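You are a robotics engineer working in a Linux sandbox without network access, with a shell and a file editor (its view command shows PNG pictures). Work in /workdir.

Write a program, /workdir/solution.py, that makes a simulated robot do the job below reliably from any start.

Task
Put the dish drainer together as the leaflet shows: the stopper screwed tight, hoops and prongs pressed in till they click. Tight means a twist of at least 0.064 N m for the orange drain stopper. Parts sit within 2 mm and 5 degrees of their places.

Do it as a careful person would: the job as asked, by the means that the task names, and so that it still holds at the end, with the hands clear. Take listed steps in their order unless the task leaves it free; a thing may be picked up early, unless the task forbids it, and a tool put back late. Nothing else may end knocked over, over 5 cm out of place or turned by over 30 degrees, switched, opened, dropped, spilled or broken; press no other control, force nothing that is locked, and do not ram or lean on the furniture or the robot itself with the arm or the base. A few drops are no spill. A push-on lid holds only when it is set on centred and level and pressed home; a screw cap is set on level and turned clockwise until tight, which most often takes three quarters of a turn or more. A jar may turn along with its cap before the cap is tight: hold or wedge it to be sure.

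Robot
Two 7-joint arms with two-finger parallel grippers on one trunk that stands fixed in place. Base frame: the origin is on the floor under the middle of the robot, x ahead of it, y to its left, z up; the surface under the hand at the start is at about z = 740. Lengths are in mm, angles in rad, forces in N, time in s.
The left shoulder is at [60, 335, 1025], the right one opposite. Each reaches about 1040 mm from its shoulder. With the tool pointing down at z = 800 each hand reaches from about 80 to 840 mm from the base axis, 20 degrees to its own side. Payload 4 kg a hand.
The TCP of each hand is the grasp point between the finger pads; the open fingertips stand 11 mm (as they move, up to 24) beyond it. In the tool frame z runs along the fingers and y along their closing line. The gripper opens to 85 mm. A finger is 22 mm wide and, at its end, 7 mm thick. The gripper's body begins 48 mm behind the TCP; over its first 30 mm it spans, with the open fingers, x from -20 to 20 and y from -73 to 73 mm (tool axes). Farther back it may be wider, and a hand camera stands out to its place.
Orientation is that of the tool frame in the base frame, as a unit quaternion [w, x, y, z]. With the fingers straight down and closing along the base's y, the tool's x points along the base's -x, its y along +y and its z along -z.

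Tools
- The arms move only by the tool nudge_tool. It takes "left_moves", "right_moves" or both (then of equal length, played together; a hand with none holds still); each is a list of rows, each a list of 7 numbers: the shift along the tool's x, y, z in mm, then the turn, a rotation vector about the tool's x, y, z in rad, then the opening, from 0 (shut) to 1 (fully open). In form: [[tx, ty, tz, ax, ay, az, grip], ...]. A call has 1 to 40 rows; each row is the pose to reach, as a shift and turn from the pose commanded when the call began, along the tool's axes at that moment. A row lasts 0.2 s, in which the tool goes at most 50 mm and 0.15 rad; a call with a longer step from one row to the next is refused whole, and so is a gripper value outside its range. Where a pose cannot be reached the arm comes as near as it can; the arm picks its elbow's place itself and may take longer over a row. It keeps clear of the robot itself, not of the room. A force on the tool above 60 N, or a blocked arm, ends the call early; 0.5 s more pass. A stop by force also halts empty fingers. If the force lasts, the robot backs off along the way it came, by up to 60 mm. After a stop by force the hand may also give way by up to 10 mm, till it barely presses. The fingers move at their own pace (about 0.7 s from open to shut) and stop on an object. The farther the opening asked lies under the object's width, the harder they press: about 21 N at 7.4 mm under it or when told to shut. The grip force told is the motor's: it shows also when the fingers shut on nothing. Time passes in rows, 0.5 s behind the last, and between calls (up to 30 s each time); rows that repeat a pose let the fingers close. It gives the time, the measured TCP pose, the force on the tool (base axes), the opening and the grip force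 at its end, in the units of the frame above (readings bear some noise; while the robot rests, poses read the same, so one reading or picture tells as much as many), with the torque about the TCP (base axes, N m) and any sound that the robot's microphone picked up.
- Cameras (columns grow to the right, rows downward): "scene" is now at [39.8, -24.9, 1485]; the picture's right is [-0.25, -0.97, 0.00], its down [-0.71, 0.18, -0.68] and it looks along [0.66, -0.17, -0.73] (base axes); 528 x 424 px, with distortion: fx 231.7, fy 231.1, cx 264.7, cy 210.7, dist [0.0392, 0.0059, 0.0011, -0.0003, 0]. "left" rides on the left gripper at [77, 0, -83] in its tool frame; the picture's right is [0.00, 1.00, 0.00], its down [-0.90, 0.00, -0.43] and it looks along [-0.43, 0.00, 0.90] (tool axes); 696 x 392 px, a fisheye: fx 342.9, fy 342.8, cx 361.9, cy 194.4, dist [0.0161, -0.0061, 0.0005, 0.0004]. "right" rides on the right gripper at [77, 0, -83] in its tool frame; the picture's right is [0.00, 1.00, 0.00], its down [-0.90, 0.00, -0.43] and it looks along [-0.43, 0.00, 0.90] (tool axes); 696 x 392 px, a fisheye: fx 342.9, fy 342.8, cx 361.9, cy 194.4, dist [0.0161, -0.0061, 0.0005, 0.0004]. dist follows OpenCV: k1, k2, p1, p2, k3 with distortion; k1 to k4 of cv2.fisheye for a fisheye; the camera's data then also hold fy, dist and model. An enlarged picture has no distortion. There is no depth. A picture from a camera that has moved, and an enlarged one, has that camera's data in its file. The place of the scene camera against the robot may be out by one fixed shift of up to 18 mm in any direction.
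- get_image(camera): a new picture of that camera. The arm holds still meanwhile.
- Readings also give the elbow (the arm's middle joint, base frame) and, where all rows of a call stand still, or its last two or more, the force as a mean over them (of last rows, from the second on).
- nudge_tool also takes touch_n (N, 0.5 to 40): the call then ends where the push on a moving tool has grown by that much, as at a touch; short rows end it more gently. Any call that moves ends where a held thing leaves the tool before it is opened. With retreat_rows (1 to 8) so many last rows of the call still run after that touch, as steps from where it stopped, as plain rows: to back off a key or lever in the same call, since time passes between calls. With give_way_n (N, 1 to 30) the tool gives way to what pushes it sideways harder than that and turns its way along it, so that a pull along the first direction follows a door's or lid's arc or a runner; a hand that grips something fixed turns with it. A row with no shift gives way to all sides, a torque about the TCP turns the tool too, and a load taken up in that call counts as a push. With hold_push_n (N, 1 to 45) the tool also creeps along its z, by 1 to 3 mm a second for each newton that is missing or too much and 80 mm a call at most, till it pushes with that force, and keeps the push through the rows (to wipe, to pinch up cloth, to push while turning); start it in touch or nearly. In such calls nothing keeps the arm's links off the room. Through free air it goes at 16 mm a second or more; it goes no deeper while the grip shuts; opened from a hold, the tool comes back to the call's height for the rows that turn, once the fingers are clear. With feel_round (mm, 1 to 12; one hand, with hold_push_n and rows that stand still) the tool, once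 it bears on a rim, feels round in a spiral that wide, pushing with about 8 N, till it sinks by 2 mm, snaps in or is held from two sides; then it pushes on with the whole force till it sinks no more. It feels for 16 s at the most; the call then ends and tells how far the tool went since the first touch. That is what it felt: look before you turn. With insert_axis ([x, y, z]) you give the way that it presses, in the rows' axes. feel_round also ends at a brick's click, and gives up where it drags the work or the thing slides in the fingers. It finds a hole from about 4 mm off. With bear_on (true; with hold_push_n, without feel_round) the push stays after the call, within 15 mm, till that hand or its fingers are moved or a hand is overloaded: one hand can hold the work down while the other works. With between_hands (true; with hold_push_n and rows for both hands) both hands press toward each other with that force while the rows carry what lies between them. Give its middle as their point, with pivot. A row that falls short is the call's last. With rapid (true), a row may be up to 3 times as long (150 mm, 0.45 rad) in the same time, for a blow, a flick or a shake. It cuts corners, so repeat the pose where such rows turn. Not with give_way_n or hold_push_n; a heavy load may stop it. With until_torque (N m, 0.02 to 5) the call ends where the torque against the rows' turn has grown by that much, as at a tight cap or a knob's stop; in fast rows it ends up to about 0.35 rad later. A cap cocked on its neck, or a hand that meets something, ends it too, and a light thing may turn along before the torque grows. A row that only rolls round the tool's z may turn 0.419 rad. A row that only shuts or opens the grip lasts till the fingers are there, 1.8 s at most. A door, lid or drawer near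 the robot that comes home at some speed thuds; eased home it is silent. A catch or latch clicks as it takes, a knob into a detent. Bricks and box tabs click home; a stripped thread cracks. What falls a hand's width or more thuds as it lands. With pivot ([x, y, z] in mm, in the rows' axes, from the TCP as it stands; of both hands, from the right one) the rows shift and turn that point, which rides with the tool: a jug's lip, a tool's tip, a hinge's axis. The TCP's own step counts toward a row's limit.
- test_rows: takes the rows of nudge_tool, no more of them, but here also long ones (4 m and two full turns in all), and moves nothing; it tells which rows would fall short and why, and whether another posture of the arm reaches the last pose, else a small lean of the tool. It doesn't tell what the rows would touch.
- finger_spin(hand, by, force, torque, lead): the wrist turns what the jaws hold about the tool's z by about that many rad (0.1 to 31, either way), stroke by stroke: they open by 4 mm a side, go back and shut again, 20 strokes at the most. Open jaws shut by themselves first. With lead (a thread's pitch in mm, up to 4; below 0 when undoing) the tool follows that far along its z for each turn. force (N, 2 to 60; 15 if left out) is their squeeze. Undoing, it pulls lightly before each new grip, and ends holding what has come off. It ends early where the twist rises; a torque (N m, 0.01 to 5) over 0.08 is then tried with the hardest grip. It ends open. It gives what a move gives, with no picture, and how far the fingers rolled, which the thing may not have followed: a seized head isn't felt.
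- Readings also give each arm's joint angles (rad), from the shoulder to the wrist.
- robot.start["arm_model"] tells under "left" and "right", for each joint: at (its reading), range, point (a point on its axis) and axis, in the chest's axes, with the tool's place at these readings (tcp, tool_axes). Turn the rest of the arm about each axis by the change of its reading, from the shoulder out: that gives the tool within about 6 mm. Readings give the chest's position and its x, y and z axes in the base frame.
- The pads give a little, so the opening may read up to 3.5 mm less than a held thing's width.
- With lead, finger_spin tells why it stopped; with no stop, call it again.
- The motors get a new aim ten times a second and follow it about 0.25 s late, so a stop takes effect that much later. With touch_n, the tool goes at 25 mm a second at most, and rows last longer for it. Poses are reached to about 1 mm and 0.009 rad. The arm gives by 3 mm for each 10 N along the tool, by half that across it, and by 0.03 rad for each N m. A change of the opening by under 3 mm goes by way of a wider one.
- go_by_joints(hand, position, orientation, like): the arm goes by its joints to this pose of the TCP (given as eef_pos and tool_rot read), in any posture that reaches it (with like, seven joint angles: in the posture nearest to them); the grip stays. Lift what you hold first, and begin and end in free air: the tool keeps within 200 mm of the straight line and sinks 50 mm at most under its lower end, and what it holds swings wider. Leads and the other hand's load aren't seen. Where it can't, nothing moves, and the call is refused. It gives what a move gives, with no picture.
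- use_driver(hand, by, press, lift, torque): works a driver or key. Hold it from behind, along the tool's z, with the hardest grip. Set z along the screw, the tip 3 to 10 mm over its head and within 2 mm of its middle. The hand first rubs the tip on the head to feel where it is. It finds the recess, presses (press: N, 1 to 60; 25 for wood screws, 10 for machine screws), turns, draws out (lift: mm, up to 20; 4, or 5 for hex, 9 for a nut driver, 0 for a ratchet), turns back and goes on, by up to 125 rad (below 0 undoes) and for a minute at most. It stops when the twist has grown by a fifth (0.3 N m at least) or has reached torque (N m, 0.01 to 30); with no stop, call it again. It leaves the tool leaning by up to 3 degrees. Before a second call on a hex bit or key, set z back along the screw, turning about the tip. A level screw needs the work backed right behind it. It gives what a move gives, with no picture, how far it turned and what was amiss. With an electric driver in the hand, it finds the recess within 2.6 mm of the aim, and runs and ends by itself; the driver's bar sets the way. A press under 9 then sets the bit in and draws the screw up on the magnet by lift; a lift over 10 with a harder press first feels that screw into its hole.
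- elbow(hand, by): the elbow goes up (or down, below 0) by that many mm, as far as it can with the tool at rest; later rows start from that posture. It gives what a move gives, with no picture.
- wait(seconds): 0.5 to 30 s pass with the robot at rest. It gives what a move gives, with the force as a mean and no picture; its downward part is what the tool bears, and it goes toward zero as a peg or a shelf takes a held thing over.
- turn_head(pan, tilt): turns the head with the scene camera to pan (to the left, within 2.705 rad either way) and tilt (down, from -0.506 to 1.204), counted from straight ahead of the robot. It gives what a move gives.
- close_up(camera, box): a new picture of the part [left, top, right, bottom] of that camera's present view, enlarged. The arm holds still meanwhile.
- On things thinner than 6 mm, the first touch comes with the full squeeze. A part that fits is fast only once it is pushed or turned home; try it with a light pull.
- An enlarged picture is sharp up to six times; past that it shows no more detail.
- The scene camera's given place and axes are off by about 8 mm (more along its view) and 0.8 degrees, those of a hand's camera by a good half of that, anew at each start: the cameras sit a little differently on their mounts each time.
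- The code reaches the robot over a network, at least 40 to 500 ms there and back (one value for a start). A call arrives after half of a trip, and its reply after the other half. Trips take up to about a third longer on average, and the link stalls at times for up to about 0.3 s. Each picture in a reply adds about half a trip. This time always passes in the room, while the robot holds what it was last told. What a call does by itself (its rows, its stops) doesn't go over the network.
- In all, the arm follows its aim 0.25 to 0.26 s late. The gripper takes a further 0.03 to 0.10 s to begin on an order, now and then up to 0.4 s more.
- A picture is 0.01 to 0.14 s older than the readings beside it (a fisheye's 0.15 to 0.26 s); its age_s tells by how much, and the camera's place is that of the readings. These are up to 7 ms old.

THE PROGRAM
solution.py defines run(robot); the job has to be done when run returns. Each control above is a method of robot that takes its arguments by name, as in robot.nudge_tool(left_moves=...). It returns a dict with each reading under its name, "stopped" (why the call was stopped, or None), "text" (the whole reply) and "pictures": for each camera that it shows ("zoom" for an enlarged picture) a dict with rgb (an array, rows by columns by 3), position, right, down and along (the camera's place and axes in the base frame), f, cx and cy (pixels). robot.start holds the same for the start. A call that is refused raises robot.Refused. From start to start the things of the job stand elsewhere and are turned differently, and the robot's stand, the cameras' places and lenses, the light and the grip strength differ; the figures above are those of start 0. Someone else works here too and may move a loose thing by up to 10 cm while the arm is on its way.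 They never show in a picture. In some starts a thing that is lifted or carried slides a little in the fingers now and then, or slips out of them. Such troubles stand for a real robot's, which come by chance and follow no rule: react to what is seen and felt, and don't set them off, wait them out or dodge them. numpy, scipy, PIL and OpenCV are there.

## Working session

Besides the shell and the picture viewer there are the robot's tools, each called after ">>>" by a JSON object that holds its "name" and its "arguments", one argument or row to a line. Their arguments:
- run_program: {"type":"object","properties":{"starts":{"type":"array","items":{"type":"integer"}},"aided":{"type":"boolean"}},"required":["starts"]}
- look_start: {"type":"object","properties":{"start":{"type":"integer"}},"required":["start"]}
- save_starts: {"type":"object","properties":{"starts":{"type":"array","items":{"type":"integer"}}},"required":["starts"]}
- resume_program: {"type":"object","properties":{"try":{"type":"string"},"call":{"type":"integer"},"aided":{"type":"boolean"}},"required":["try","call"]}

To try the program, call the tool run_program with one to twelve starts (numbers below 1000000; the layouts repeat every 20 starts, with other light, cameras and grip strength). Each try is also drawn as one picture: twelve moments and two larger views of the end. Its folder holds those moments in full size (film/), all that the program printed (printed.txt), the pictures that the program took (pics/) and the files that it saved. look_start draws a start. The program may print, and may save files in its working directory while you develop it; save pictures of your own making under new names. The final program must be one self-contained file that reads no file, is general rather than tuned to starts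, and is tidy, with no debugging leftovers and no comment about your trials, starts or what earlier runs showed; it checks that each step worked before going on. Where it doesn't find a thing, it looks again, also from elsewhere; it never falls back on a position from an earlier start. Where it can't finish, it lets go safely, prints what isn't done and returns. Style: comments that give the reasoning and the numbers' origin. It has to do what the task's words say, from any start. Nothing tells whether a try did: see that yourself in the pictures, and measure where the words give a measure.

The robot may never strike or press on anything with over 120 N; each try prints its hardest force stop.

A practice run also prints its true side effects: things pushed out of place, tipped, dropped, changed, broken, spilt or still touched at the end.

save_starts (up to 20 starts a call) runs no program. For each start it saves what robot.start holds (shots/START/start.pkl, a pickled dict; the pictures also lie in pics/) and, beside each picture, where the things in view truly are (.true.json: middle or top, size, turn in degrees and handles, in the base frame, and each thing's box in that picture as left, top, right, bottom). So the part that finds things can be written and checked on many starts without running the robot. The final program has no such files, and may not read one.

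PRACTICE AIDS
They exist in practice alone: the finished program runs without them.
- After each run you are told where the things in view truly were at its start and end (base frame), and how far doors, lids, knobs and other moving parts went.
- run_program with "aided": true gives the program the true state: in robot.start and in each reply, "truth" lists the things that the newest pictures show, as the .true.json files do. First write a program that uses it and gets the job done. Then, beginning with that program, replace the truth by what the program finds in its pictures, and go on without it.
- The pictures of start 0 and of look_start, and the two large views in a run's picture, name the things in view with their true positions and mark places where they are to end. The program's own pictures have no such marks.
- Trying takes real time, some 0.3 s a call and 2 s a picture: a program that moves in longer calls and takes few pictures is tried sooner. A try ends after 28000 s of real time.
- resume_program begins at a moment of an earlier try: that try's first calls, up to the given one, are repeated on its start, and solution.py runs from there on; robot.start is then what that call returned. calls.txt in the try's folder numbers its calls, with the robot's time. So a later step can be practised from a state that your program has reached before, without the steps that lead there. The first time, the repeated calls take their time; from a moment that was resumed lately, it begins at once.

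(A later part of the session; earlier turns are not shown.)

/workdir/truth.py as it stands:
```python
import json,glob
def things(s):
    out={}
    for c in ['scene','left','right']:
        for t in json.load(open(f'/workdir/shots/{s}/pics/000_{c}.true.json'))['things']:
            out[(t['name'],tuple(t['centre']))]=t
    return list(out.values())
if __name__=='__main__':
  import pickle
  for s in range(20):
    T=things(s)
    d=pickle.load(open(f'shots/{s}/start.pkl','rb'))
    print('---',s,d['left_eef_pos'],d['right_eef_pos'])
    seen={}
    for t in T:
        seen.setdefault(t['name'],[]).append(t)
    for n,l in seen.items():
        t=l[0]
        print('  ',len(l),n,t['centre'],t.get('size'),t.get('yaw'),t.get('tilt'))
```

```bash
cd /workdir; cat dev/p2_vision.py
```

```text
# ---------------------------------------------------------------------------- pictures

class Shot:
    """One picture with its camera's data.  `lens` is the calibrated correction to that data."""

    def __init__(self, picture, lens=np.eye(4), mount=None, gap=None):
        self.rgb = np.asarray(picture['rgb'], np.float32)
        self.height, self.width = self.rgb.shape[:2]
        axes = np.stack([picture['right'], picture['down'], picture['along']], 1)
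        self.given = pose(Rotation.from_matrix(axes).as_matrix(), picture['position'])
        self.f = np.array([picture['f'], picture.get('fy', picture['f'])], float)
        self.fisheye = picture['dist'] if picture.get('model') == 'fisheye' else None
        # A fisheye picture's centre is counted from the first pixel's corner, not its middle.
        self.middle = np.array([picture['cx'], picture['cy']]) - 0.5 * (self.fisheye is not None)
        self.gap = gap
        self.maps = {}
        self.calibrate(lens, mount)

    def calibrate(self, lens, mount):
        self.frame = self.given @ lens
        self.tool = None if mount is None else self.given @ inv(mount)
        self.maps.pop('fingers', None)

    def pixels(self, c):
        """Pixels of points given in the camera's frame."""
        q = c[..., :2] / np.maximum(c[..., 2:], 1e-3)
        if self.fisheye is not None:
            r = np.linalg.norm(q, axis=-1, keepdims=True) + 1e-9
            t = np.arctan(r)
            q = q / r * t * np.polyval([*self.fisheye[::-1], 1], t * t)
        return q * self.f + self.middle

    def project(self, points):
        return self.pixels(apply(inv(self.frame), points))

    def within(self, uv, margin=0.0):
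        return ((uv >= margin) & (uv <= np.array([self.width, self.height]) - 1 - margin)).all(-1)

    def pick(self, image, uv):
        """The nearest pixels of an image that has this picture's size."""
        u = np.clip(uv[..., 0] + 0.5, 0, self.width - 1).astype(int)
        v = np.clip(uv[..., 1] + 0.5, 0, self.height - 1).astype(int)
        return image[v, u]

    def paint(self, depth, pieces):
        """Draw convex pieces (base frame) into a depth picture."""
        to_camera = inv(self.frame)
        for c in sorted((apply(to_camera, p) for p in pieces), key=lambda c: -c[:, 2].mean()):
            if c[:, 2].min() > 10:
                outline = cv2.convexHull(np.clip(self.pixels(c), -9999, 9999).round().astype(np.int32))
                cv2.fillConvexPoly(depth, outline, float(c[:, 2].mean()))
        return depth

    def cover(self, things=()):
        """Depth picture of what may hide other things: the fingers and the given (model, pose)s."""
        if 'fingers' not in self.maps:
            depth = np.full((self.height, self.width), 1e6, np.float32)
            if self.gap is not None:
                boxes = [block(*b) for b in finger_boxes(self.gap)] + [block(*hand_boxes(self.gap)[6])]
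                self.paint(depth, [apply(self.tool, b) for b in boxes])
                depth = cv2.erode(depth, np.ones((9, 9), np.uint8))
            self.maps['fingers'] = depth
        pieces = [apply(T, p) for model, T in things for p in model.pieces]
        if not pieces:
            return self.maps['fingers']
        others = self.paint(np.full_like(self.maps['fingers'], 1e6), pieces)
        return np.minimum(self.maps['fingers'], cv2.erode(others, np.ones((5, 5), np.uint8)))

    def smooth(self):
        if 'smooth' not in self.maps:
            self.maps['smooth'] = cv2.GaussianBlur(self.rgb, (0, 0), 0.8)
        return self.maps['smooth']

    def colour(self, name):
        """How much each pixel looks like the colour class, from 0 to 1."""
        if name not in self.maps:
            self.maps[name] = colour_class(self.smooth(), name).astype(np.float32)
        return self.maps[name]

    def plan_view(self, image, corner, size, z, step):
        """An image of this picture's size seen from above on the level z; also where it is valid."""
        xs, ys = (corner[k] + step * np.arange(int(size[k] / step)) for k in (0, 1))
        grid = np.stack(np.broadcast_arrays(xs[:, None], ys[None], z), -1)
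        uv = self.project(grid)
        valid = self.within(uv) & (self.pick(self.cover(), uv) > 1e5)
        return self.pick(image, uv), valid


def ramp(x, low, high):
    return np.clip((x - low) / (high - low), 0, 1)


def colour_class(rgb, name):
    """Green over red tells the things apart in any light: it is about 0.5 on the orange parts,
    0.75 on the wood, 0.85 to 1 on the white parts and over 1.1 on the base."""
    r, g, b = np.moveaxis(rgb + 4.0, -1, 0)
    if name == 'teal':      # blue over green: the cloth has less, the tub more
        return ramp(g / r, 1.05, 1.2) * ramp(b / g, 0.68, 0.78) * ramp(b / g, 1.25, 1.15)
    if name == 'orange':
        return ramp(g / r, 0.70, 0.60) * ramp(r - b, 12, 28)
    if name == 'wood':
        return ramp(g / r, 0.6, 0.66) * ramp(g / r, 0.9, 0.85) * ramp(g, 40, 60)
    if name == 'black':
        return ramp(r, 110, 70)
    return ramp(g / r, 0.79, 0.87) * ramp(g / r, 1.09, 1.03) * ramp(g, 40, 70)


# ---------------------------------------------------------------------------- edge fitting
# An edge list holds points in the model's frame, the edge's normal in the picture, and a cue:
# OUTLINE (the model's colour ends along the normal) or RISE (it gets brighter along the normal).

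OUTLINE, RISE = 0, 1


def outline_edges(model, shot, M):
    """Points on the model's silhouette; M is its pose in the camera's frame."""
    hulls, found = [], []
    for piece in model.pieces:
        c = apply(M, piece)
        if c[:, 2].min() < 10:
            continue
        q = c[:, :2] / c[:, 2:]
        order = cv2.convexHull(q.astype(np.float32), returnPoints=False)[:, 0]
        a, b = q[order], q[np.roll(order, -1)]
        normal = unit((b - a) @ [[0, -1], [1, 0]])
        normal *= np.sign(((a - a.mean(0)) * normal).sum())
        hulls.append((normal, (normal * a).sum(1)))
        # Spread the points evenly round the outline, about 7 pixels apart.
        ends = np.r_[0, np.cumsum(np.linalg.norm(b - a, axis=1))]
        s = np.linspace(0, ends[-1], int(np.clip(ends[-1] * shot.f[0] / 7, 6, 240)), endpoint=False)
        s += ends[-1] / len(s) / 2
        k = np.clip(np.searchsorted(ends, s) - 1, 0, len(a) - 1)
        t = ((s - ends[k]) / np.maximum(np.diff(ends)[k], 1e-12))[:, None]
        p0, p1 = piece[order][k], piece[np.roll(order, -1)][k]
        found.append((p0 + t * (p1 - p0), p1 - p0, normal[k]))
    if not found:
        return np.zeros((0, 3)), np.zeros((0, 2)), np.zeros(0, int)
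    points, tangents, outward = (np.vstack(part) for part in zip(*found))
    c = apply(M, points)
    beyond = c[:, :2] / c[:, 2:] + outward * 1.5 / shot.f[0]
    free = np.all([(beyond @ n.T - d).max(1) > 0 for n, d in hulls], 0)
    normals = picture_normals(shot, M, points, tangents)
    normals *= np.sign((normals * outward).sum(1))[:, None]
    return points[free], normals[free], np.full(free.sum(), OUTLINE)


def picture_normals(shot, M, points, tangents):
    along = shot.pixels(apply(M, points + 0.1 * unit(tangents))) - shot.pixels(apply(M, points))
    return unit(along @ [[0, -1], [1, 0]])


def wall_edges(shot, M, points, facing, up):
    """Upper (up = 1) or lower (-1) edges of upright walls that face the camera.

    Lit from above, a wall is darker than the level surfaces that it meets."""
    sight = unit(inv(M)[:3, 3] - points)
    seen = (sight * facing).sum(1) > 0.1
    points, facing, up = points[seen], facing[seen], up[seen]
    normals = picture_normals(shot, M, points, np.cross(Z, facing))
    away = shot.pixels(apply(M, points + 0.1 * up[:, None] * Z)) - shot.pixels(apply(M, points))
    return points, normals * np.sign((normals * away).sum(1))[:, None], np.full(len(points), RISE)


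def rectangle(centre, half, z, spacing):
    """Points along a level rectangle, with the outward direction at each."""
    rows = []
    for k, side in itertools.product((0, 1), (-1, 1)):
        for t in np.arange(-half[1 - k] + 3, half[1 - k] - 2.9, spacing):
            p, n = np.zeros(3), np.zeros(3)
            p[k], p[1 - k], n[k] = side * half[k], t, side
            rows.append(np.r_[p + (*centre, z), n])
    return np.array(rows)


def base_walls():
    """Rows of (point, the way its wall faces, upper or lower) for the base's sharp edges.

    Bores and the seat have a lead-in of 1.5 to 2 mm; the outer edges are rounded by 1 mm."""
    rows = []
    for place, top, outer, bore in SOCKETS:
        out = circle(1.0, n=28)
        rows += [np.c_[out * bore + (*place, top - 1.5), -out, np.ones(28)],
                 np.c_[out * (outer - 0.3) + (*place, top - 1), out, np.ones(28)],
                 np.c_[out * outer + (*place, FLOOR), out, -np.ones(28)]]
    for half, facing, z, up in ((SEAT_INNER, -1, SEAT_TOP - 1.9, 1), (SEAT_INNER, -1, FLOOR, -1),
                                (SEAT_OUTER, 1, SEAT_TOP - 0.8, 1), (SEAT_OUTER, 1, FLOOR, -1)):
        r = rectangle(SEAT, half, z, 3.0)
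        rows.append(np.c_[r[:, :3], facing * r[:, 3:], np.full(len(r), up)])
    return np.vstack(rows)


BASE_WALLS = base_walls()
HOLDER_RIM = rectangle((0, 0), (21.5, 37.5), 71.6, 2.0)
BASE_OUTLINE = Model('base', 'teal', [np.vstack([
    lathe((1, 11), (9, 16), (21.7, 17.7), at=(x, y, 0)) for x in (-132, 132) for y in (-82, 82)])], 30.0)


def edges_of(model, shot, M):
    if model is BASE:
        return wall_edges(shot, M, BASE_WALLS[:, :3], BASE_WALLS[:, 3:6], BASE_WALLS[:, 6])
    edges = outline_edges(model, shot, M)
    if model is HOLDER:     # its bright rim against the shaded inside
        rim = wall_edges(shot, M, HOLDER_RIM[:, :3], -HOLDER_RIM[:, 3:], np.ones(len(HOLDER_RIM)))
        edges = tuple(np.concatenate(pair) for pair in zip(edges, rim))
    return edges


def seek_edges(model, shot, M, reach, cover):
    """Search up to `reach` mm across each of the model's edges for that edge in the picture.

    Returns the points, their normals, the pixels found, mm per pixel, and which were found."""
    points, normals, cue = edges_of(model, shot, M)
    c = apply(M, points)
    uv = shot.pixels(c)
    keep = (c[:, 2] > 20) & shot.within(uv, 4) & (shot.pick(cover, uv) > c[:, 2] + 3)
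    points, normals, cue, uv = points[keep], normals[keep], cue[keep], uv[keep]
    scale = c[keep, 2] / shot.f[0]
    if not len(points):
        return points, normals, uv, scale, np.zeros(0, bool)
    half = int(np.clip(reach / np.median(scale), 2, 60))
    steps = np.arange(-half - 4, half + 5)
    line = uv[:, None] + steps[None, :, None] * normals[:, None]
    along = (normals @ [[0, -1], [1, 0]])[:, None]

    def sample(image):
        return sum(cv2.remap(image, (line + k * along).astype(np.float32), None, cv2.INTER_LINEAR,
                             borderMode=cv2.BORDER_REPLICATE) for k in (-1.5, 0, 1.5)) / 3

    rgb = sample(shot.smooth())
    change = (rgb[:, 2:] - rgb[:, :-2])[:, 2:-2]
    level = rgb.mean(2)[:, 3:-3] + 40
    strength = np.where((cue == RISE)[:, None], change.sum(2) / math.sqrt(3),
                        np.linalg.norm(change, axis=2)) / level
    mine = sample(shot.colour(model.colour))
    trust = np.where((cue == RISE)[:, None], 1.0, np.clip(mine[:, :-6] - 0.8 * mine[:, 6:], 0.03, 1))
    inner = strength[:, 1:-1]
    peak = (inner >= strength[:, :-2]) & (inner >= strength[:, 2:])
    nearness = np.exp(-0.7 * (steps[4:-4] / half) ** 2)
    score = np.sqrt(np.maximum(inner, 0)) * peak * trust[:, 1:-1] * nearness
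    best, rows = score.argmax(1), np.arange(len(points))
    left, mid, right = (strength[rows, best + k] for k in range(3))
    offset = best - half + np.clip(0.5 * (left - right) / np.minimum(left - 2 * mid + right, -1e-6), -1, 1)
    found = (mid > 0.04) & (score[rows, best] > 0.03)
    return points, normals, uv + offset[:, None] * normals, scale, found


def fit_edges(model, shots, places, sigma, reaches, covers):
    """Least squares on the edges, searching ever closer.

    places(x) gives the model's pose in each camera for the parameters x, which start at 0 and
    are expected within sigma.  Returns x and, for each shot, (edges that agree, edges in view)."""
    sigma = np.asarray(sigma, float)
    x = np.zeros(len(sigma))
    for reach in reaches:
        seen = [seek_edges(model, shot, M, reach, cover) for shot, M, cover in zip(shots, places(x), covers)]
        found = np.concatenate([s[4] for s in seen])
        scale = np.concatenate([s[3] for s in seen])

        def misses(x):
            return np.concatenate([((shot.pixels(apply(M, p)) - uv) * n).sum(1) * mm
                                   for shot, M, (p, n, uv, mm, _) in zip(shots, places(x), seen)])

        r = misses(x)
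        slope = np.stack([(misses(x + d) - r) / 1e-3 for d in np.diag(sigma * 1e-3)], 1)
        step = np.zeros(len(x))
        for width in (0.6, 0.4, 0.25, 0.2, 0.2):
            spread = np.maximum(width * reach, 0.6 * scale)
            # Neighbouring points share their errors: eight of them count as one measurement.
            w = found / (1 + ((r + slope @ step) / spread) ** 2) ** 2 / spread ** 2 / 8
            step = -np.linalg.solve((slope.T * w) @ slope + np.eye(len(x)), (slope.T * w) @ r + x / sigma)
        x = x + step * sigma
    agree = found & (np.abs(misses(x)) < np.maximum(0.45, 1.1 * scale))
    parts = np.split(agree, np.cumsum([len(s[0]) for s in seen])[:-1])
    return x, np.array([(part.sum(), len(part)) for part in parts])


def refine(model, T, shots, sigma, reaches, others=(), axes=np.eye(4), centre=None):
    """Fit a pose near T.  sigma: three shifts and three turns, along the axes of `axes`.

    Returns the pose and the share of the edges in view that agree with it."""
    centre = model.centre if centre is None else centre

    def placed(x):
        return axes @ nudged(inv(axes) @ T, x, centre)

    views = [inv(s.frame) for s in shots]

    def places(x):
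        P = placed(x)
        return [V @ P for V in views]

    x, counts = fit_edges(model, shots, places, sigma, reaches, [s.cover(others) for s in shots])
    agree, total = counts.sum(0)
    return placed(x), agree / max(total, 25)


# ---------------------------------------------------------------------------- finding the base

def base_candidates(shots, table):
    """Places of teal patches that could be the base, the likeliest first."""
    corner, step = np.array([100.0, -900.0]), 4.0
    views = [s.plan_view(s.colour('teal'), corner, (900, 1500), table + 15, step) for s in shots]
    teal = sum(v * valid for v, valid in views) / np.maximum(sum(valid for _, valid in views), 1)
    mask = cv2.morphologyEx((teal > 0.55).astype(np.uint8), cv2.MORPH_CLOSE, np.ones((3, 3)))
    ranked = []
    for patch in cv2.findContours(mask, cv2.RETR_EXTERNAL, cv2.CHAIN_APPROX_SIMPLE)[0]:
        box = corner + step * cv2.boxPoints(cv2.minAreaRect(patch))[:, ::-1]
        short, long = sorted((box[1] - box[0], box[2] - box[1]), key=np.linalg.norm)
        miss = abs(np.linalg.norm(long) - 305) + abs(np.linalg.norm(short) - 205)
        if miss < 260:
            ranked.append((miss, shift(*box.mean(0), table) @ turn(Z * math.atan2(long[1], long[0]))))
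    return [T for _, T in sorted(ranked, key=lambda c: c[0])]


FLAT = 1e-4     # the sigma of a turn or shift that is ruled out


def fit_base(T, shot, others=()):
    """From a rough pose: the outline first, then the sockets, which tell its two ends apart."""
    level = (20, 20, 3, FLAT, FLAT, 0.2)
    T, _ = refine(BASE_OUTLINE, T, [shot], level, (20, 10, 5, 3), others)
    return max((refine(BASE, T @ turn(Z * a), [shot], (5, 5, 3, FLAT, FLAT, 0.03), (5, 3, 2, 1, 1), others)
                for a in (0, math.pi)), key=lambda fit: fit[1])


def calibrate(T, shots):
    """The camera's true place on its mount, and the base's pose, from views all round it.

    The task gives the mount's error as some 5 mm and half a degree.  Also returns, for each
    view, the share of the base's edges that agree."""
    covers = [s.cover() for s in shots]

    def fit(model, lens, T, spread, reaches):
        def both(x):
            return nudged(lens, x), nudged(T, np.r_[x[6:9], 0, 0, x[9]])

        def places(x):
            L, B = both(x)
            return [inv(s.given @ L) @ B for s in shots]

        sigma = (4, 4, 6, 0.01, 0.01, 0.01, spread, spread, 2, spread / 150)
        x, counts = fit_edges(model, shots, places, sigma, reaches, covers)
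        return (*both(x), counts[:, 0] / np.maximum(counts[:, 1], 25))

    lens, T, _ = fit(BASE_OUTLINE, np.eye(4), T, 20, (25, 15, 8, 4, 2))
    return max((fit(BASE, lens, T @ turn(Z * a), 4, (3, 2, 1.2, 0.8, 0.8)) for a in (0, math.pi)),
               key=lambda result: result[2].mean())
```

```bash
cd /workdir; cat dev/p3_find.py dev/p4_arm.py
```

```text
# ---------------------------------------------------------------------------- finding the parts

VOXEL = 4.0
REST_HEIGHTS = (0.0, FLOOR, BOARD)      # a part stands or lies on the table, in the base or on a board
UPRIGHT, ON_EDGE, FLAT_ON, INVERTED = (turn(v * math.pi / 2) for v in (0 * X, X, Y, 2 * X))


def evidence(shots, colour, points, known=()):
    """How much all the views that see each point agree on its colour, from 0 to 1."""
    total, count = np.zeros(len(points)), np.zeros(len(points))
    for s in shots:
        c = apply(inv(s.frame), points)
        uv = s.pixels(c)
        seen = (c[:, 2] > 30) & s.within(uv) & (s.pick(s.cover(known), uv) > 1e5)
        image = s.colour(colour)
        if colour != 'wood':    # thin parts must not fall between the voxels
            image = cv2.dilate(image, np.ones((3, 3), np.uint8))
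        total += seen * np.log(0.03 + 0.97 * s.pick(image, uv))
        count += seen
    return np.exp(total / np.maximum(count, 1)) * np.minimum(count / 2, 1)


def guesses(model, shots, low, high, known):
    """Poses at which the model's colour is found on it but not round it, the likeliest first.

    Random poses through coloured voxels are scored, and the better ones are bred."""
    axes = [np.arange(a, b, VOXEL) for a, b in zip(low, high)]
    grid = np.stack(np.meshgrid(*axes, indexing='ij'), -1)
    volume = evidence(shots, model.colour, grid.reshape(-1, 3), known).reshape(grid.shape[:3])
    random = np.random.default_rng(0)
    inside = random.choice(skin(model.pieces, 4.0, -1.0), 60)
    probes = np.vstack([inside, random.choice(skin(model.pieces, 6.0, 9.0), 60)]) - model.centre
    weights = np.r_[np.ones(60), -np.ones(60)] / 60
    hull = model.corners[ConvexHull(model.corners).vertices] - model.centre

    def score(R, p):
        at = np.rint((probes @ R.transpose(0, 2, 1) + (p - low)[:, None]) / VOXEL).astype(int)
        value = volume.ravel()[np.ravel_multi_index(np.moveaxis(at, -1, 0), volume.shape, 'clip')]
        foot = (R[:, 2] @ hull.T).min(1) + p[:, 2] - low[2]
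        return value @ weights - ramp(foot, -2, -12) - 0.5 * ramp(foot, 25, 60)     # neither sunk nor afloat

    # Wide patches of the colour, like the leaflet or the floor, get few tries.
    chance = (ramp(volume, 0.4, 0.7) * ramp(uniform_filter(volume, 25, mode='nearest'), 0.7, 0.2)).ravel()
    if chance.sum() < 3:
        return []
    n = int(np.clip(chance.sum() * 15, 6000, 60000))
    rests = np.array([UPRIGHT, UPRIGHT, UPRIGHT, ON_EDGE, ON_EDGE, FLAT_ON, INVERTED])[:, :3, :3]
    R = Rotation.from_rotvec(np.outer(random.uniform(0, 2 * math.pi, n), Z)).as_matrix() @ random.choice(rests, n)
    any_way = np.arange(n) % 3 == 0
    R[any_way] = Rotation.random(any_way.sum(), random_state=0).as_matrix()
    p = random.choice(grid.reshape(-1, 3), n, p=chance / chance.sum())
    p -= np.einsum('nij,nj->ni', R, random.choice(inside, n) - model.centre)
    resting = low[2] + random.choice(REST_HEIGHTS, n) - (R[:, 2] @ hull.T).min(1)
    p[:, 2] = np.where(any_way, p[:, 2], resting)
    value = np.concatenate([score(R[k:k + 5000], p[k:k + 5000]) for k in range(0, n, 5000)])
    for keep, spread in zip((1500, 1000, 700, 500, 400, 300, 300, 300), (5, 5, 4, 3, 3, 2, 1.5, 1)):
        best = np.argsort(-value)[:keep]
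        R, p, value = R[best], p[best], value[best]
        for _ in range(10):
            turns = Rotation.from_rotvec(random.normal(0, 0.7 * spread / model.radius, (keep, 3)))
            R1, p1 = turns.as_matrix() @ R, p + random.normal(0, 0.6 * spread, (keep, 3))
            value1 = score(R1, p1)
            better = value1 > value
            R[better], p[better], value[better] = R1[better], p1[better], value1[better]
    found = []
    for k in np.argsort(-value):
        T = pose(R[k], p[k]) @ shift(-model.centre)
        if value[k] > 0.25 and all(model.apart(T, other) > 14 for other in found):
            found.append(T)
    return found


def sharpest(shots, point, count=4):
    """The views that show the point in most detail."""
    showing = [s for s in shots if s.within(s.project(point), 15) and s.pick(s.cover(), s.project(point)) > 1e5]
    return sorted(showing, key=lambda s: np.linalg.norm(s.frame[:3, 3] - point) / s.f[0])[:count]


def find_parts(model, count, shots, low, high, known):
    """Up to `count` parts of this kind in a box of the room: the guesses whose edges fit."""
    fits = []
    for T in guesses(model, shots, low, high, known)[:8 + 2 * count]:
        turning = 3 / model.radius
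        views = sharpest(shots, apply(T, model.centre))
        if len(views) > 1:
            fits.append(refine(model, T, views, (3, 3, 3, turning, turning, turning), (5, 3, 2, 1.5), known))
    found = []
    for T, share in sorted(fits, key=lambda fit: -fit[1]):
        if share > 0.45 and all(np.linalg.norm(apply(T - other, model.centre)) > 20 for other, _ in found):
            found.append((T, share))
    return found[:count]


# ---------------------------------------------------------------------------- the arm
# Link lengths and joint ranges are those of the right arm's arm_model, less a margin.

SHOULDER = np.array([60.0, -335.0, 1025.0])
UPPER_ARM, FOREARM, HAND = 420.8, 314.4, 309.5
JOINT_LOW = np.array([-2.9, 0.05, -2.9, 0.35, -2.6, 0.2, -2.85])
JOINT_HIGH = np.array([2.9, 2.1, 2.9, 2.4, 2.6, 1.95, 2.85])
SWIVEL = 0.0            # the elbow is straight up
DOWN = turn(Y * math.pi)
CAMERA_PITCH = math.atan2(0.43, 0.90)
MOUNT = shift(77, 0, -83) @ turn(-Y * CAMERA_PITCH) @ turn(Z * math.pi / 2)
ROW_SHIFT, ROW_TURN = 45.0, 0.14      # a row may have 50 mm and 0.15 rad


def joints_for(T):
    """The joint angles that put the tool at T, or None if the arm is too short."""
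    def frame(R, about_z, about_y):
        return R @ (turn(Z * about_z) @ turn(Y * about_y))[:3, :3]

    def polar(v):
        return math.atan2(v[1], v[0]), math.acos(np.clip(v[2], -1, 1))

    wrist = T[:3, 3] - HAND * T[:3, 2] - SHOULDER
    span = np.linalg.norm(wrist)
    if not UPPER_ARM - FOREARM < span < UPPER_ARM + FOREARM:
        return None
    u = wrist / span
    up = unit(Z - u * u[2])
    along = (UPPER_ARM ** 2 - FOREARM ** 2 + span ** 2) / (2 * span)
    elbow = along * u + math.sqrt(UPPER_ARM ** 2 - along ** 2) * (
        math.cos(SWIVEL) * up + math.sin(SWIVEL) * np.cross(u, up))
    q1, q2 = polar(elbow / UPPER_ARM)
    R = frame(np.eye(3), q1, q2)
    q3, q4 = polar(R.T @ unit(wrist - elbow))
    R = frame(R, q3, q4)
    q5, q6 = polar(R.T @ T[:3, 2])
    q7, _ = polar(-frame(R, q5, q6).T @ T[:3, 0])
    return np.array([q1, q2, -q3, q4, -q5, q6, -q7])


def reachable(T):
    q = joints_for(T)
    return q is not None and (q >= JOINT_LOW).all() and (q <= JOINT_HIGH).all()


def hand_pose(position, lean, yaw):
    """Fingers down and turned by yaw (0: camera toward the robot); the wrist leans to (x, y)."""
    return shift(position) @ turn((-lean[1], lean[0], 0)) @ turn(Z * yaw) @ DOWN


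def lean_and_yaw(T):
    lean = swing(-Z, T[:3, 2])
    return np.cross(rotvec(lean), Z)[:2], yaw_of(inv(lean) @ T @ DOWN)


def wrapped(a):
    return (a + math.pi) % (2 * math.pi) - math.pi


def route(A, B):
    """Poses from A to B, turning that way round which keeps the wrist off its stop; or None."""
    (lean_a, yaw_a), (lean_b, yaw_b) = lean_and_yaw(A), lean_and_yaw(B)
    short = wrapped(yaw_b - yaw_a)
    for by in (short, short - math.copysign(2 * math.pi, short)):
        turning = abs(by) + np.linalg.norm(lean_b - lean_a)
        n = int(max(np.linalg.norm(B[:3, 3] - A[:3, 3]) / 40, turning / 0.13)) + 1
        path = [hand_pose(A[:3, 3] + s * (B[:3, 3] - A[:3, 3]), lean_a + s * (lean_b - lean_a), yaw_a + s * by)
                for s in np.linspace(0, 1, n + 1)]
        joints = [joints_for(T) for T in path]
        if all(q is not None for q in joints) and np.abs(np.diff(joints, axis=0)).max() < 0.8:
            return path[1:]
    return None


def read_pose(reply, side):
    w, x, y, z = reply[side + '_tool_rot']
    return pose(Rotation.from_quat([x, y, z, w]).as_matrix(), reply[side + '_eef_pos'])


def rows_through(start, poses, grip, shift_limit=ROW_SHIFT, turn_limit=ROW_TURN):
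    """Rows of nudge_tool for straight moves from start through the poses."""
    rows, last = [], start
    for T in poses:
        step = inv(last) @ T
        by, about = step[:3, 3], rotvec(step)
        n = int(max(np.linalg.norm(by) / shift_limit, np.linalg.norm(about) / turn_limit)) + 1
        for s in np.arange(1, n + 1) / n:
            M = inv(start) @ last @ shift(s * by) @ turn(s * about)
            rows.append([*map(float, M[:3, 3]), *map(float, rotvec(M)), float(grip)])
        last = T
    return rows


class Arm:
    """The right arm, with its camera."""

    def __init__(self, robot):
        self.robot, self.reply = robot, robot.start
        self.opening = FULL_OPENING
        self.bias = np.eye(4)       # from the TCP's reading to the place that the camera's data give
        self.lens = np.eye(4)
        self.optics = Shot(robot.start['pictures']['right'])
        self.snaps = 0

    def call(self, control, **arguments):
        self.reply = getattr(self.robot, control)(**arguments)
        self.snaps += sum('snap' in line or 'click' in line
                          for line in self.reply['text'].split('\n') if line.startswith('heard'))
        return self.reply['stopped']

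    @property
    def tool(self):
        return read_pose(self.reply, 'right') @ self.bias

    @property
    def gap(self):
        return self.reply['right_finger_gap']

    @property
    def force(self):
        return np.array(self.reply['right_wrist_force'], float)

    def play(self, rows, **options):
        return self.call('nudge_tool', right_moves=rows, **options)

    def still(self, count):
        return [[0.0] * 6 + [self.opening / FULL_OPENING]] * count

    def move(self, *poses, step=ROW_SHIFT, **options):
        """Straight through the poses; returns why the move was stopped, or None."""
        poses = list(poses)
        while poses:
            # One call takes 40 rows; under half a turn its rotation vectors stay unambiguous.
            start, count = self.tool, 1
            while (count < len(poses) and np.linalg.norm(rotvec(inv(start) @ poses[count])) < 2.9
                   and len(rows_through(start, poses[:count + 1], 0, step)) < 39):
                count += 1
            rows = rows_through(start, poses[:count], self.opening / FULL_OPENING, step)
            poses = poses[count - (len(rows) > 39):]
            stopped = self.play(rows[:39] + rows[:39][-1:], **options)
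            if stopped:
                return stopped
        return None

    def miss(self, T):
        """How far the tool is from T, in mm; 0.01 rad count as 1 mm."""
        off = inv(self.tool) @ T
        return max(np.linalg.norm(off[:3, 3]), 100 * np.linalg.norm(rotvec(off)))

    def settle(self, T, within=0.6):
        """The joints stick and slip by about 1 mm, so the aim is repeated till it is met."""
        for _ in range(4):
            if self.miss(T) > within:
                self.move(T)

    def by_joints(self, T):
        x, y, z, w = Rotation.from_matrix(T[:3, :3]).as_quat()
        return self.call('go_by_joints', hand='right', position=T[:3, 3].tolist(),
                         orientation=[float(w), float(x), float(y), float(z)], like=joints_for(T).tolist())

    def open_to(self, gap):
        self.opening = float(np.clip(gap, 0, FULL_OPENING))
        self.play(self.still(2))

    def shot(self, reply, name):
        shot = Shot(reply['pictures'][name], self.lens, MOUNT, self.gap)
        self.bias = inv(read_pose(self.reply, 'right')) @ shot.tool
        return shot

    def picture(self):
        return self.shot(self.robot.get_image(camera='right'), 'right')

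    def close_up(self, points, least=120):
        """An enlarged square picture that holds the points, at least `least` pixels of the view."""
        uv = self.optics.pixels(apply(inv(self.tool @ MOUNT @ self.lens), points))
        size = np.array([self.optics.width, self.optics.height])
        side = int(np.clip(np.ptp(uv, axis=0).max() + 24, least, size.min()))
        corner = np.clip((uv.min(0) + uv.max(0) - side) / 2, 0, size - side).astype(int).tolist()
        return self.shot(self.robot.close_up(camera='right', box=corner + [c + side for c in corner]), 'zoom')
```

```bash
cd /workdir; cat dev/collect.py dev/lib.py dev/t10.py dev/mont.py dev/truth.py
```

```text
import pickle
LOG=[]
def view_pose(target, lean, yaw, distance):
    aim = apply(MOUNT, distance*np.array([0,-math.sin(0.2),math.cos(0.2)]))
    extras = sorted(itertools.product(np.arange(-4,5)*0.15, repeat=2), key=np.linalg.norm)
    for e in extras:
        L = np.array(lean)+e
        if np.linalg.norm(L)>0.85: continue
        for dy in (0,0.4,-0.4):
            T = shift(target) @ hand_pose((0,0,0), L, yaw+dy) @ shift(-aim)
            w = T[:3,3]-HAND*T[:3,2]
            if reachable(T) and 200<w[0]<max(T[0,3]+40,600) and w[1]>min(T[1,3]-40,-600): return T
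def go(arm,T):
    p=route(arm.tool,T); t=arm.reply['t']
    if p is None: arm.by_joints(T)
    else: s=arm.move(*p)
    q=joints_for(T)
    LOG.append((T,arm.reply['right_joint angles'],arm.reply['right_elbow'],arm.reply['t']-t,arm.miss(T)))
    0 and print('go',np.round(T[:3,3]),np.round(lean_and_yaw(T)[0][:2],2),round(lean_and_yaw(T)[1],2),'miss',round(arm.miss(T),1),'dt',round(arm.reply['t']-t,1),'dq',np.round(np.array(arm.reply['right_joint angles'])-q,2),arm.reply['stopped'])
def run(robot):
    arm=Arm(robot); data=[]; known={}
    def note(o):
        for t in o.get('truth',[]): known.setdefault(t['name'],{})[tuple(np.round(np.array(t['centre'])/15))]=t
    note(robot.start)
    orig=arm.shot
    def shot(reply,name):
        note(reply); data.append(dict(tag=tag,picture=reply['pictures'][name],truth=reply.get('truth'),reading=arm.reply['right_eef_pos']+arm.reply['right_tool_rot'],gap=arm.gap)); return orig(reply,name)
    arm.shot=shot
    L=read_pose(robot.start,'left')
    arm.call('nudge_tool',left_moves=rows_through(L,[pose(L[:3,:3],(340,580,1120))],1.0))
    P=lambda n:[np.array(t['centre'],float) for k,v in known.items() if n in k and 'board' not in k for t in v.values()]
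    tag='over'; go(arm,view_pose((520,-240,740),(0,0),-0.3,520)); arm.picture()
    b=P('base')[-1]
    for k,(lean,yaw) in enumerate([((-0.1,0.5),-0.4),((-0.55,0),-1.3),((0,0),-2.4),((-0.35,0.35),-3.5),((-0.1,-0.55),-4.9)]):
        tag=f'cal{k}'; go(arm,view_pose(b,lean,yaw,300)); arm.picture(); arm.close_up(b+block((-130,130),(-130,130),(0,)))
    for k,(tg,lean,yaw) in enumerate([((b[0]-30,b[1]+340,770),(0,-0.5),-4.4),((b[0]-30,b[1]+340,770),(-0.5,-0.1),-3.14),((b[0]-60,b[1]-300,770),(-0.35,0),-2.2),((b[0]-60,b[1]-300,770),(0,0.5),-0.9)]):
        tag=f'sur{k}'; go(arm,view_pose(tg,lean,yaw,400)); arm.picture()
    for n in ['stopper','holder','divider','prong','hoop']:
        p=min(P(n),key=lambda p:abs(p[1])) if n in('prong','hoop') else P(n)[-1]
        tag=n; T=view_pose(p,(0,0),-0.5 if n not in('hoop','prong') else -3.1,985-p[2]); go(arm,T); arm.picture(); arm.close_up(p+block((-40,40),(-40,40),(-45,45)))
    pickle.dump(data,open('data.pkl','wb')); pickle.dump(LOG,open('log.pkl','wb'))
import sys,glob,time,pickle,os
exec(''.join(open(f).read() for f in sorted(glob.glob('/workdir/dev/p[0-9]_*.py'))))
sys.path.insert(0,'/workdir/dev')
from mont import mont
def load(run,name):
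    o=pickle.load(open(f'/workdir/runs/{run}/{name}.pkl','rb')); return list(o['pictures'].values())[0]
def draw(model,T,shot,im=None,reach=1.0,others=(),z=1):
    if im is None: im=cv2.resize(shot.rgb[:,:,::-1].astype(np.uint8),None,fx=z,fy=z,interpolation=cv2.INTER_CUBIC)
    M=inv(shot.frame)@T
    p,n,uv,mm,found=seek_edges(model,shot,M,reach,shot.cover(others))
    q=shot.pixels(apply(M,p)); ok=found&(np.abs(((q-uv)*n).sum(1))*mm<np.maximum(.45,1.1*mm))
    for a,k in zip(q,ok): cv2.circle(im,tuple((((a+.5)*z-.5)*16).round().astype(int)),16,(0,255,0) if k else (255,0,255),-1,cv2.LINE_AA,4)
    return im
def dataset(run):
    return pickle.load(open(f'/workdir/runs/{run}/data.pkl','rb'))
def bgr(p): return np.ascontiguousarray((p.rgb if isinstance(p,Shot) else p['rgb'])[:,:,::-1]).astype(np.uint8)
RUNS=sorted(os.path.basename(os.path.dirname(f)) for f in glob.glob('/workdir/runs/0[01][09]_*/data.pkl'))
def truths(D):
    out={}
    for d in D:
        for t in d['truth'] or []: out.setdefault(t['name'],{})[tuple(np.round(np.array(t['centre'])/20+.013))]=t
    R={}
    for k,v in out.items():
        l=[]
        for t in v.values():
            if all(np.linalg.norm(np.array(t['centre'])-u['centre'])>8 for u in l): l.append(t)
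        R[k]=l
    return R
def shots_of(D,tag,lens=np.eye(4),kind=None):
    return [Shot(d['picture'],lens,MOUNT,d['gap']) for d in D if d['tag'].startswith(tag) and (kind is None or (kind=='raw')==('model' in d['picture']))]
from lib import *
cal=pickle.load(open('cal.pkl','rb'))
NAMES={PRONG:('orange glass prong',4),DIVIDER:('orange cutlery divider',1),STOPPER:('orange drain stopper',1),HOLDER:('white cutlery holder',1),HOOP:('white plate hoop',6)}
for run in (sys.argv[1:] or RUNS):
    D=dataset(run); L,B=cal[run]; TT=truths(D); S=shots_of(D,'sur',L)+shots_of(D,'over',L)+shots_of(D,'cal',L,'raw')
    known=[]; line=run
    for m,(n,k) in NAMES.items():
        c=B[:3,3]+((-30,330,0) if k>1 else (-60,-280,0)); h=np.array((230,230,0) if k>1 else (260,280,0))
        t=time.time(); F=find_parts(m,k,S,c-h,c+h+(0,0,116),known); t=time.time()-t
        known+=[(m,T) for T,_ in F]
        e=[min(np.linalg.norm(apply(T,m.centre)-x['centre']) for x in TT[n]) for T,_ in F]
        tilt=[angle(T[:3,2],Z)/DEG for T,_ in F]
        line+=f' | {m.name} {len(F)} '+(f'e{max(e):.1f} t{max(tilt):.0f}/{TT[n][0].get("tilt",0):.0f} q{min(q for _,q in F):.2f}' if F else '')+f' {t:.1f}s'
    print(line,flush=True)
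import sys,cv2,numpy as np
def mont(files,cols,size=None,out='/workdir/pics/t.png'):
    ims=[cv2.imread(f) if isinstance(f,str) else f for f in files]
    if size: ims=[cv2.resize(i,None,fx=size/max(i.shape[:2]),fy=size/max(i.shape[:2]),interpolation=cv2.INTER_AREA) for i in ims]
    H=max(i.shape[0] for i in ims); W=max(i.shape[1] for i in ims)
    rows=(len(ims)+cols-1)//cols
    M=np.zeros((rows*H,cols*W,3),np.uint8)
    for k,i in enumerate(ims): M[k//cols*H:k//cols*H+i.shape[0],k%cols*W:k%cols*W+i.shape[1]]=i
    cv2.imwrite(out,M)
if __name__=='__main__':
    mont(sys.argv[3:],int(sys.argv[1]),int(sys.argv[2]))cat: dev/truth.py: No such file or directory
```

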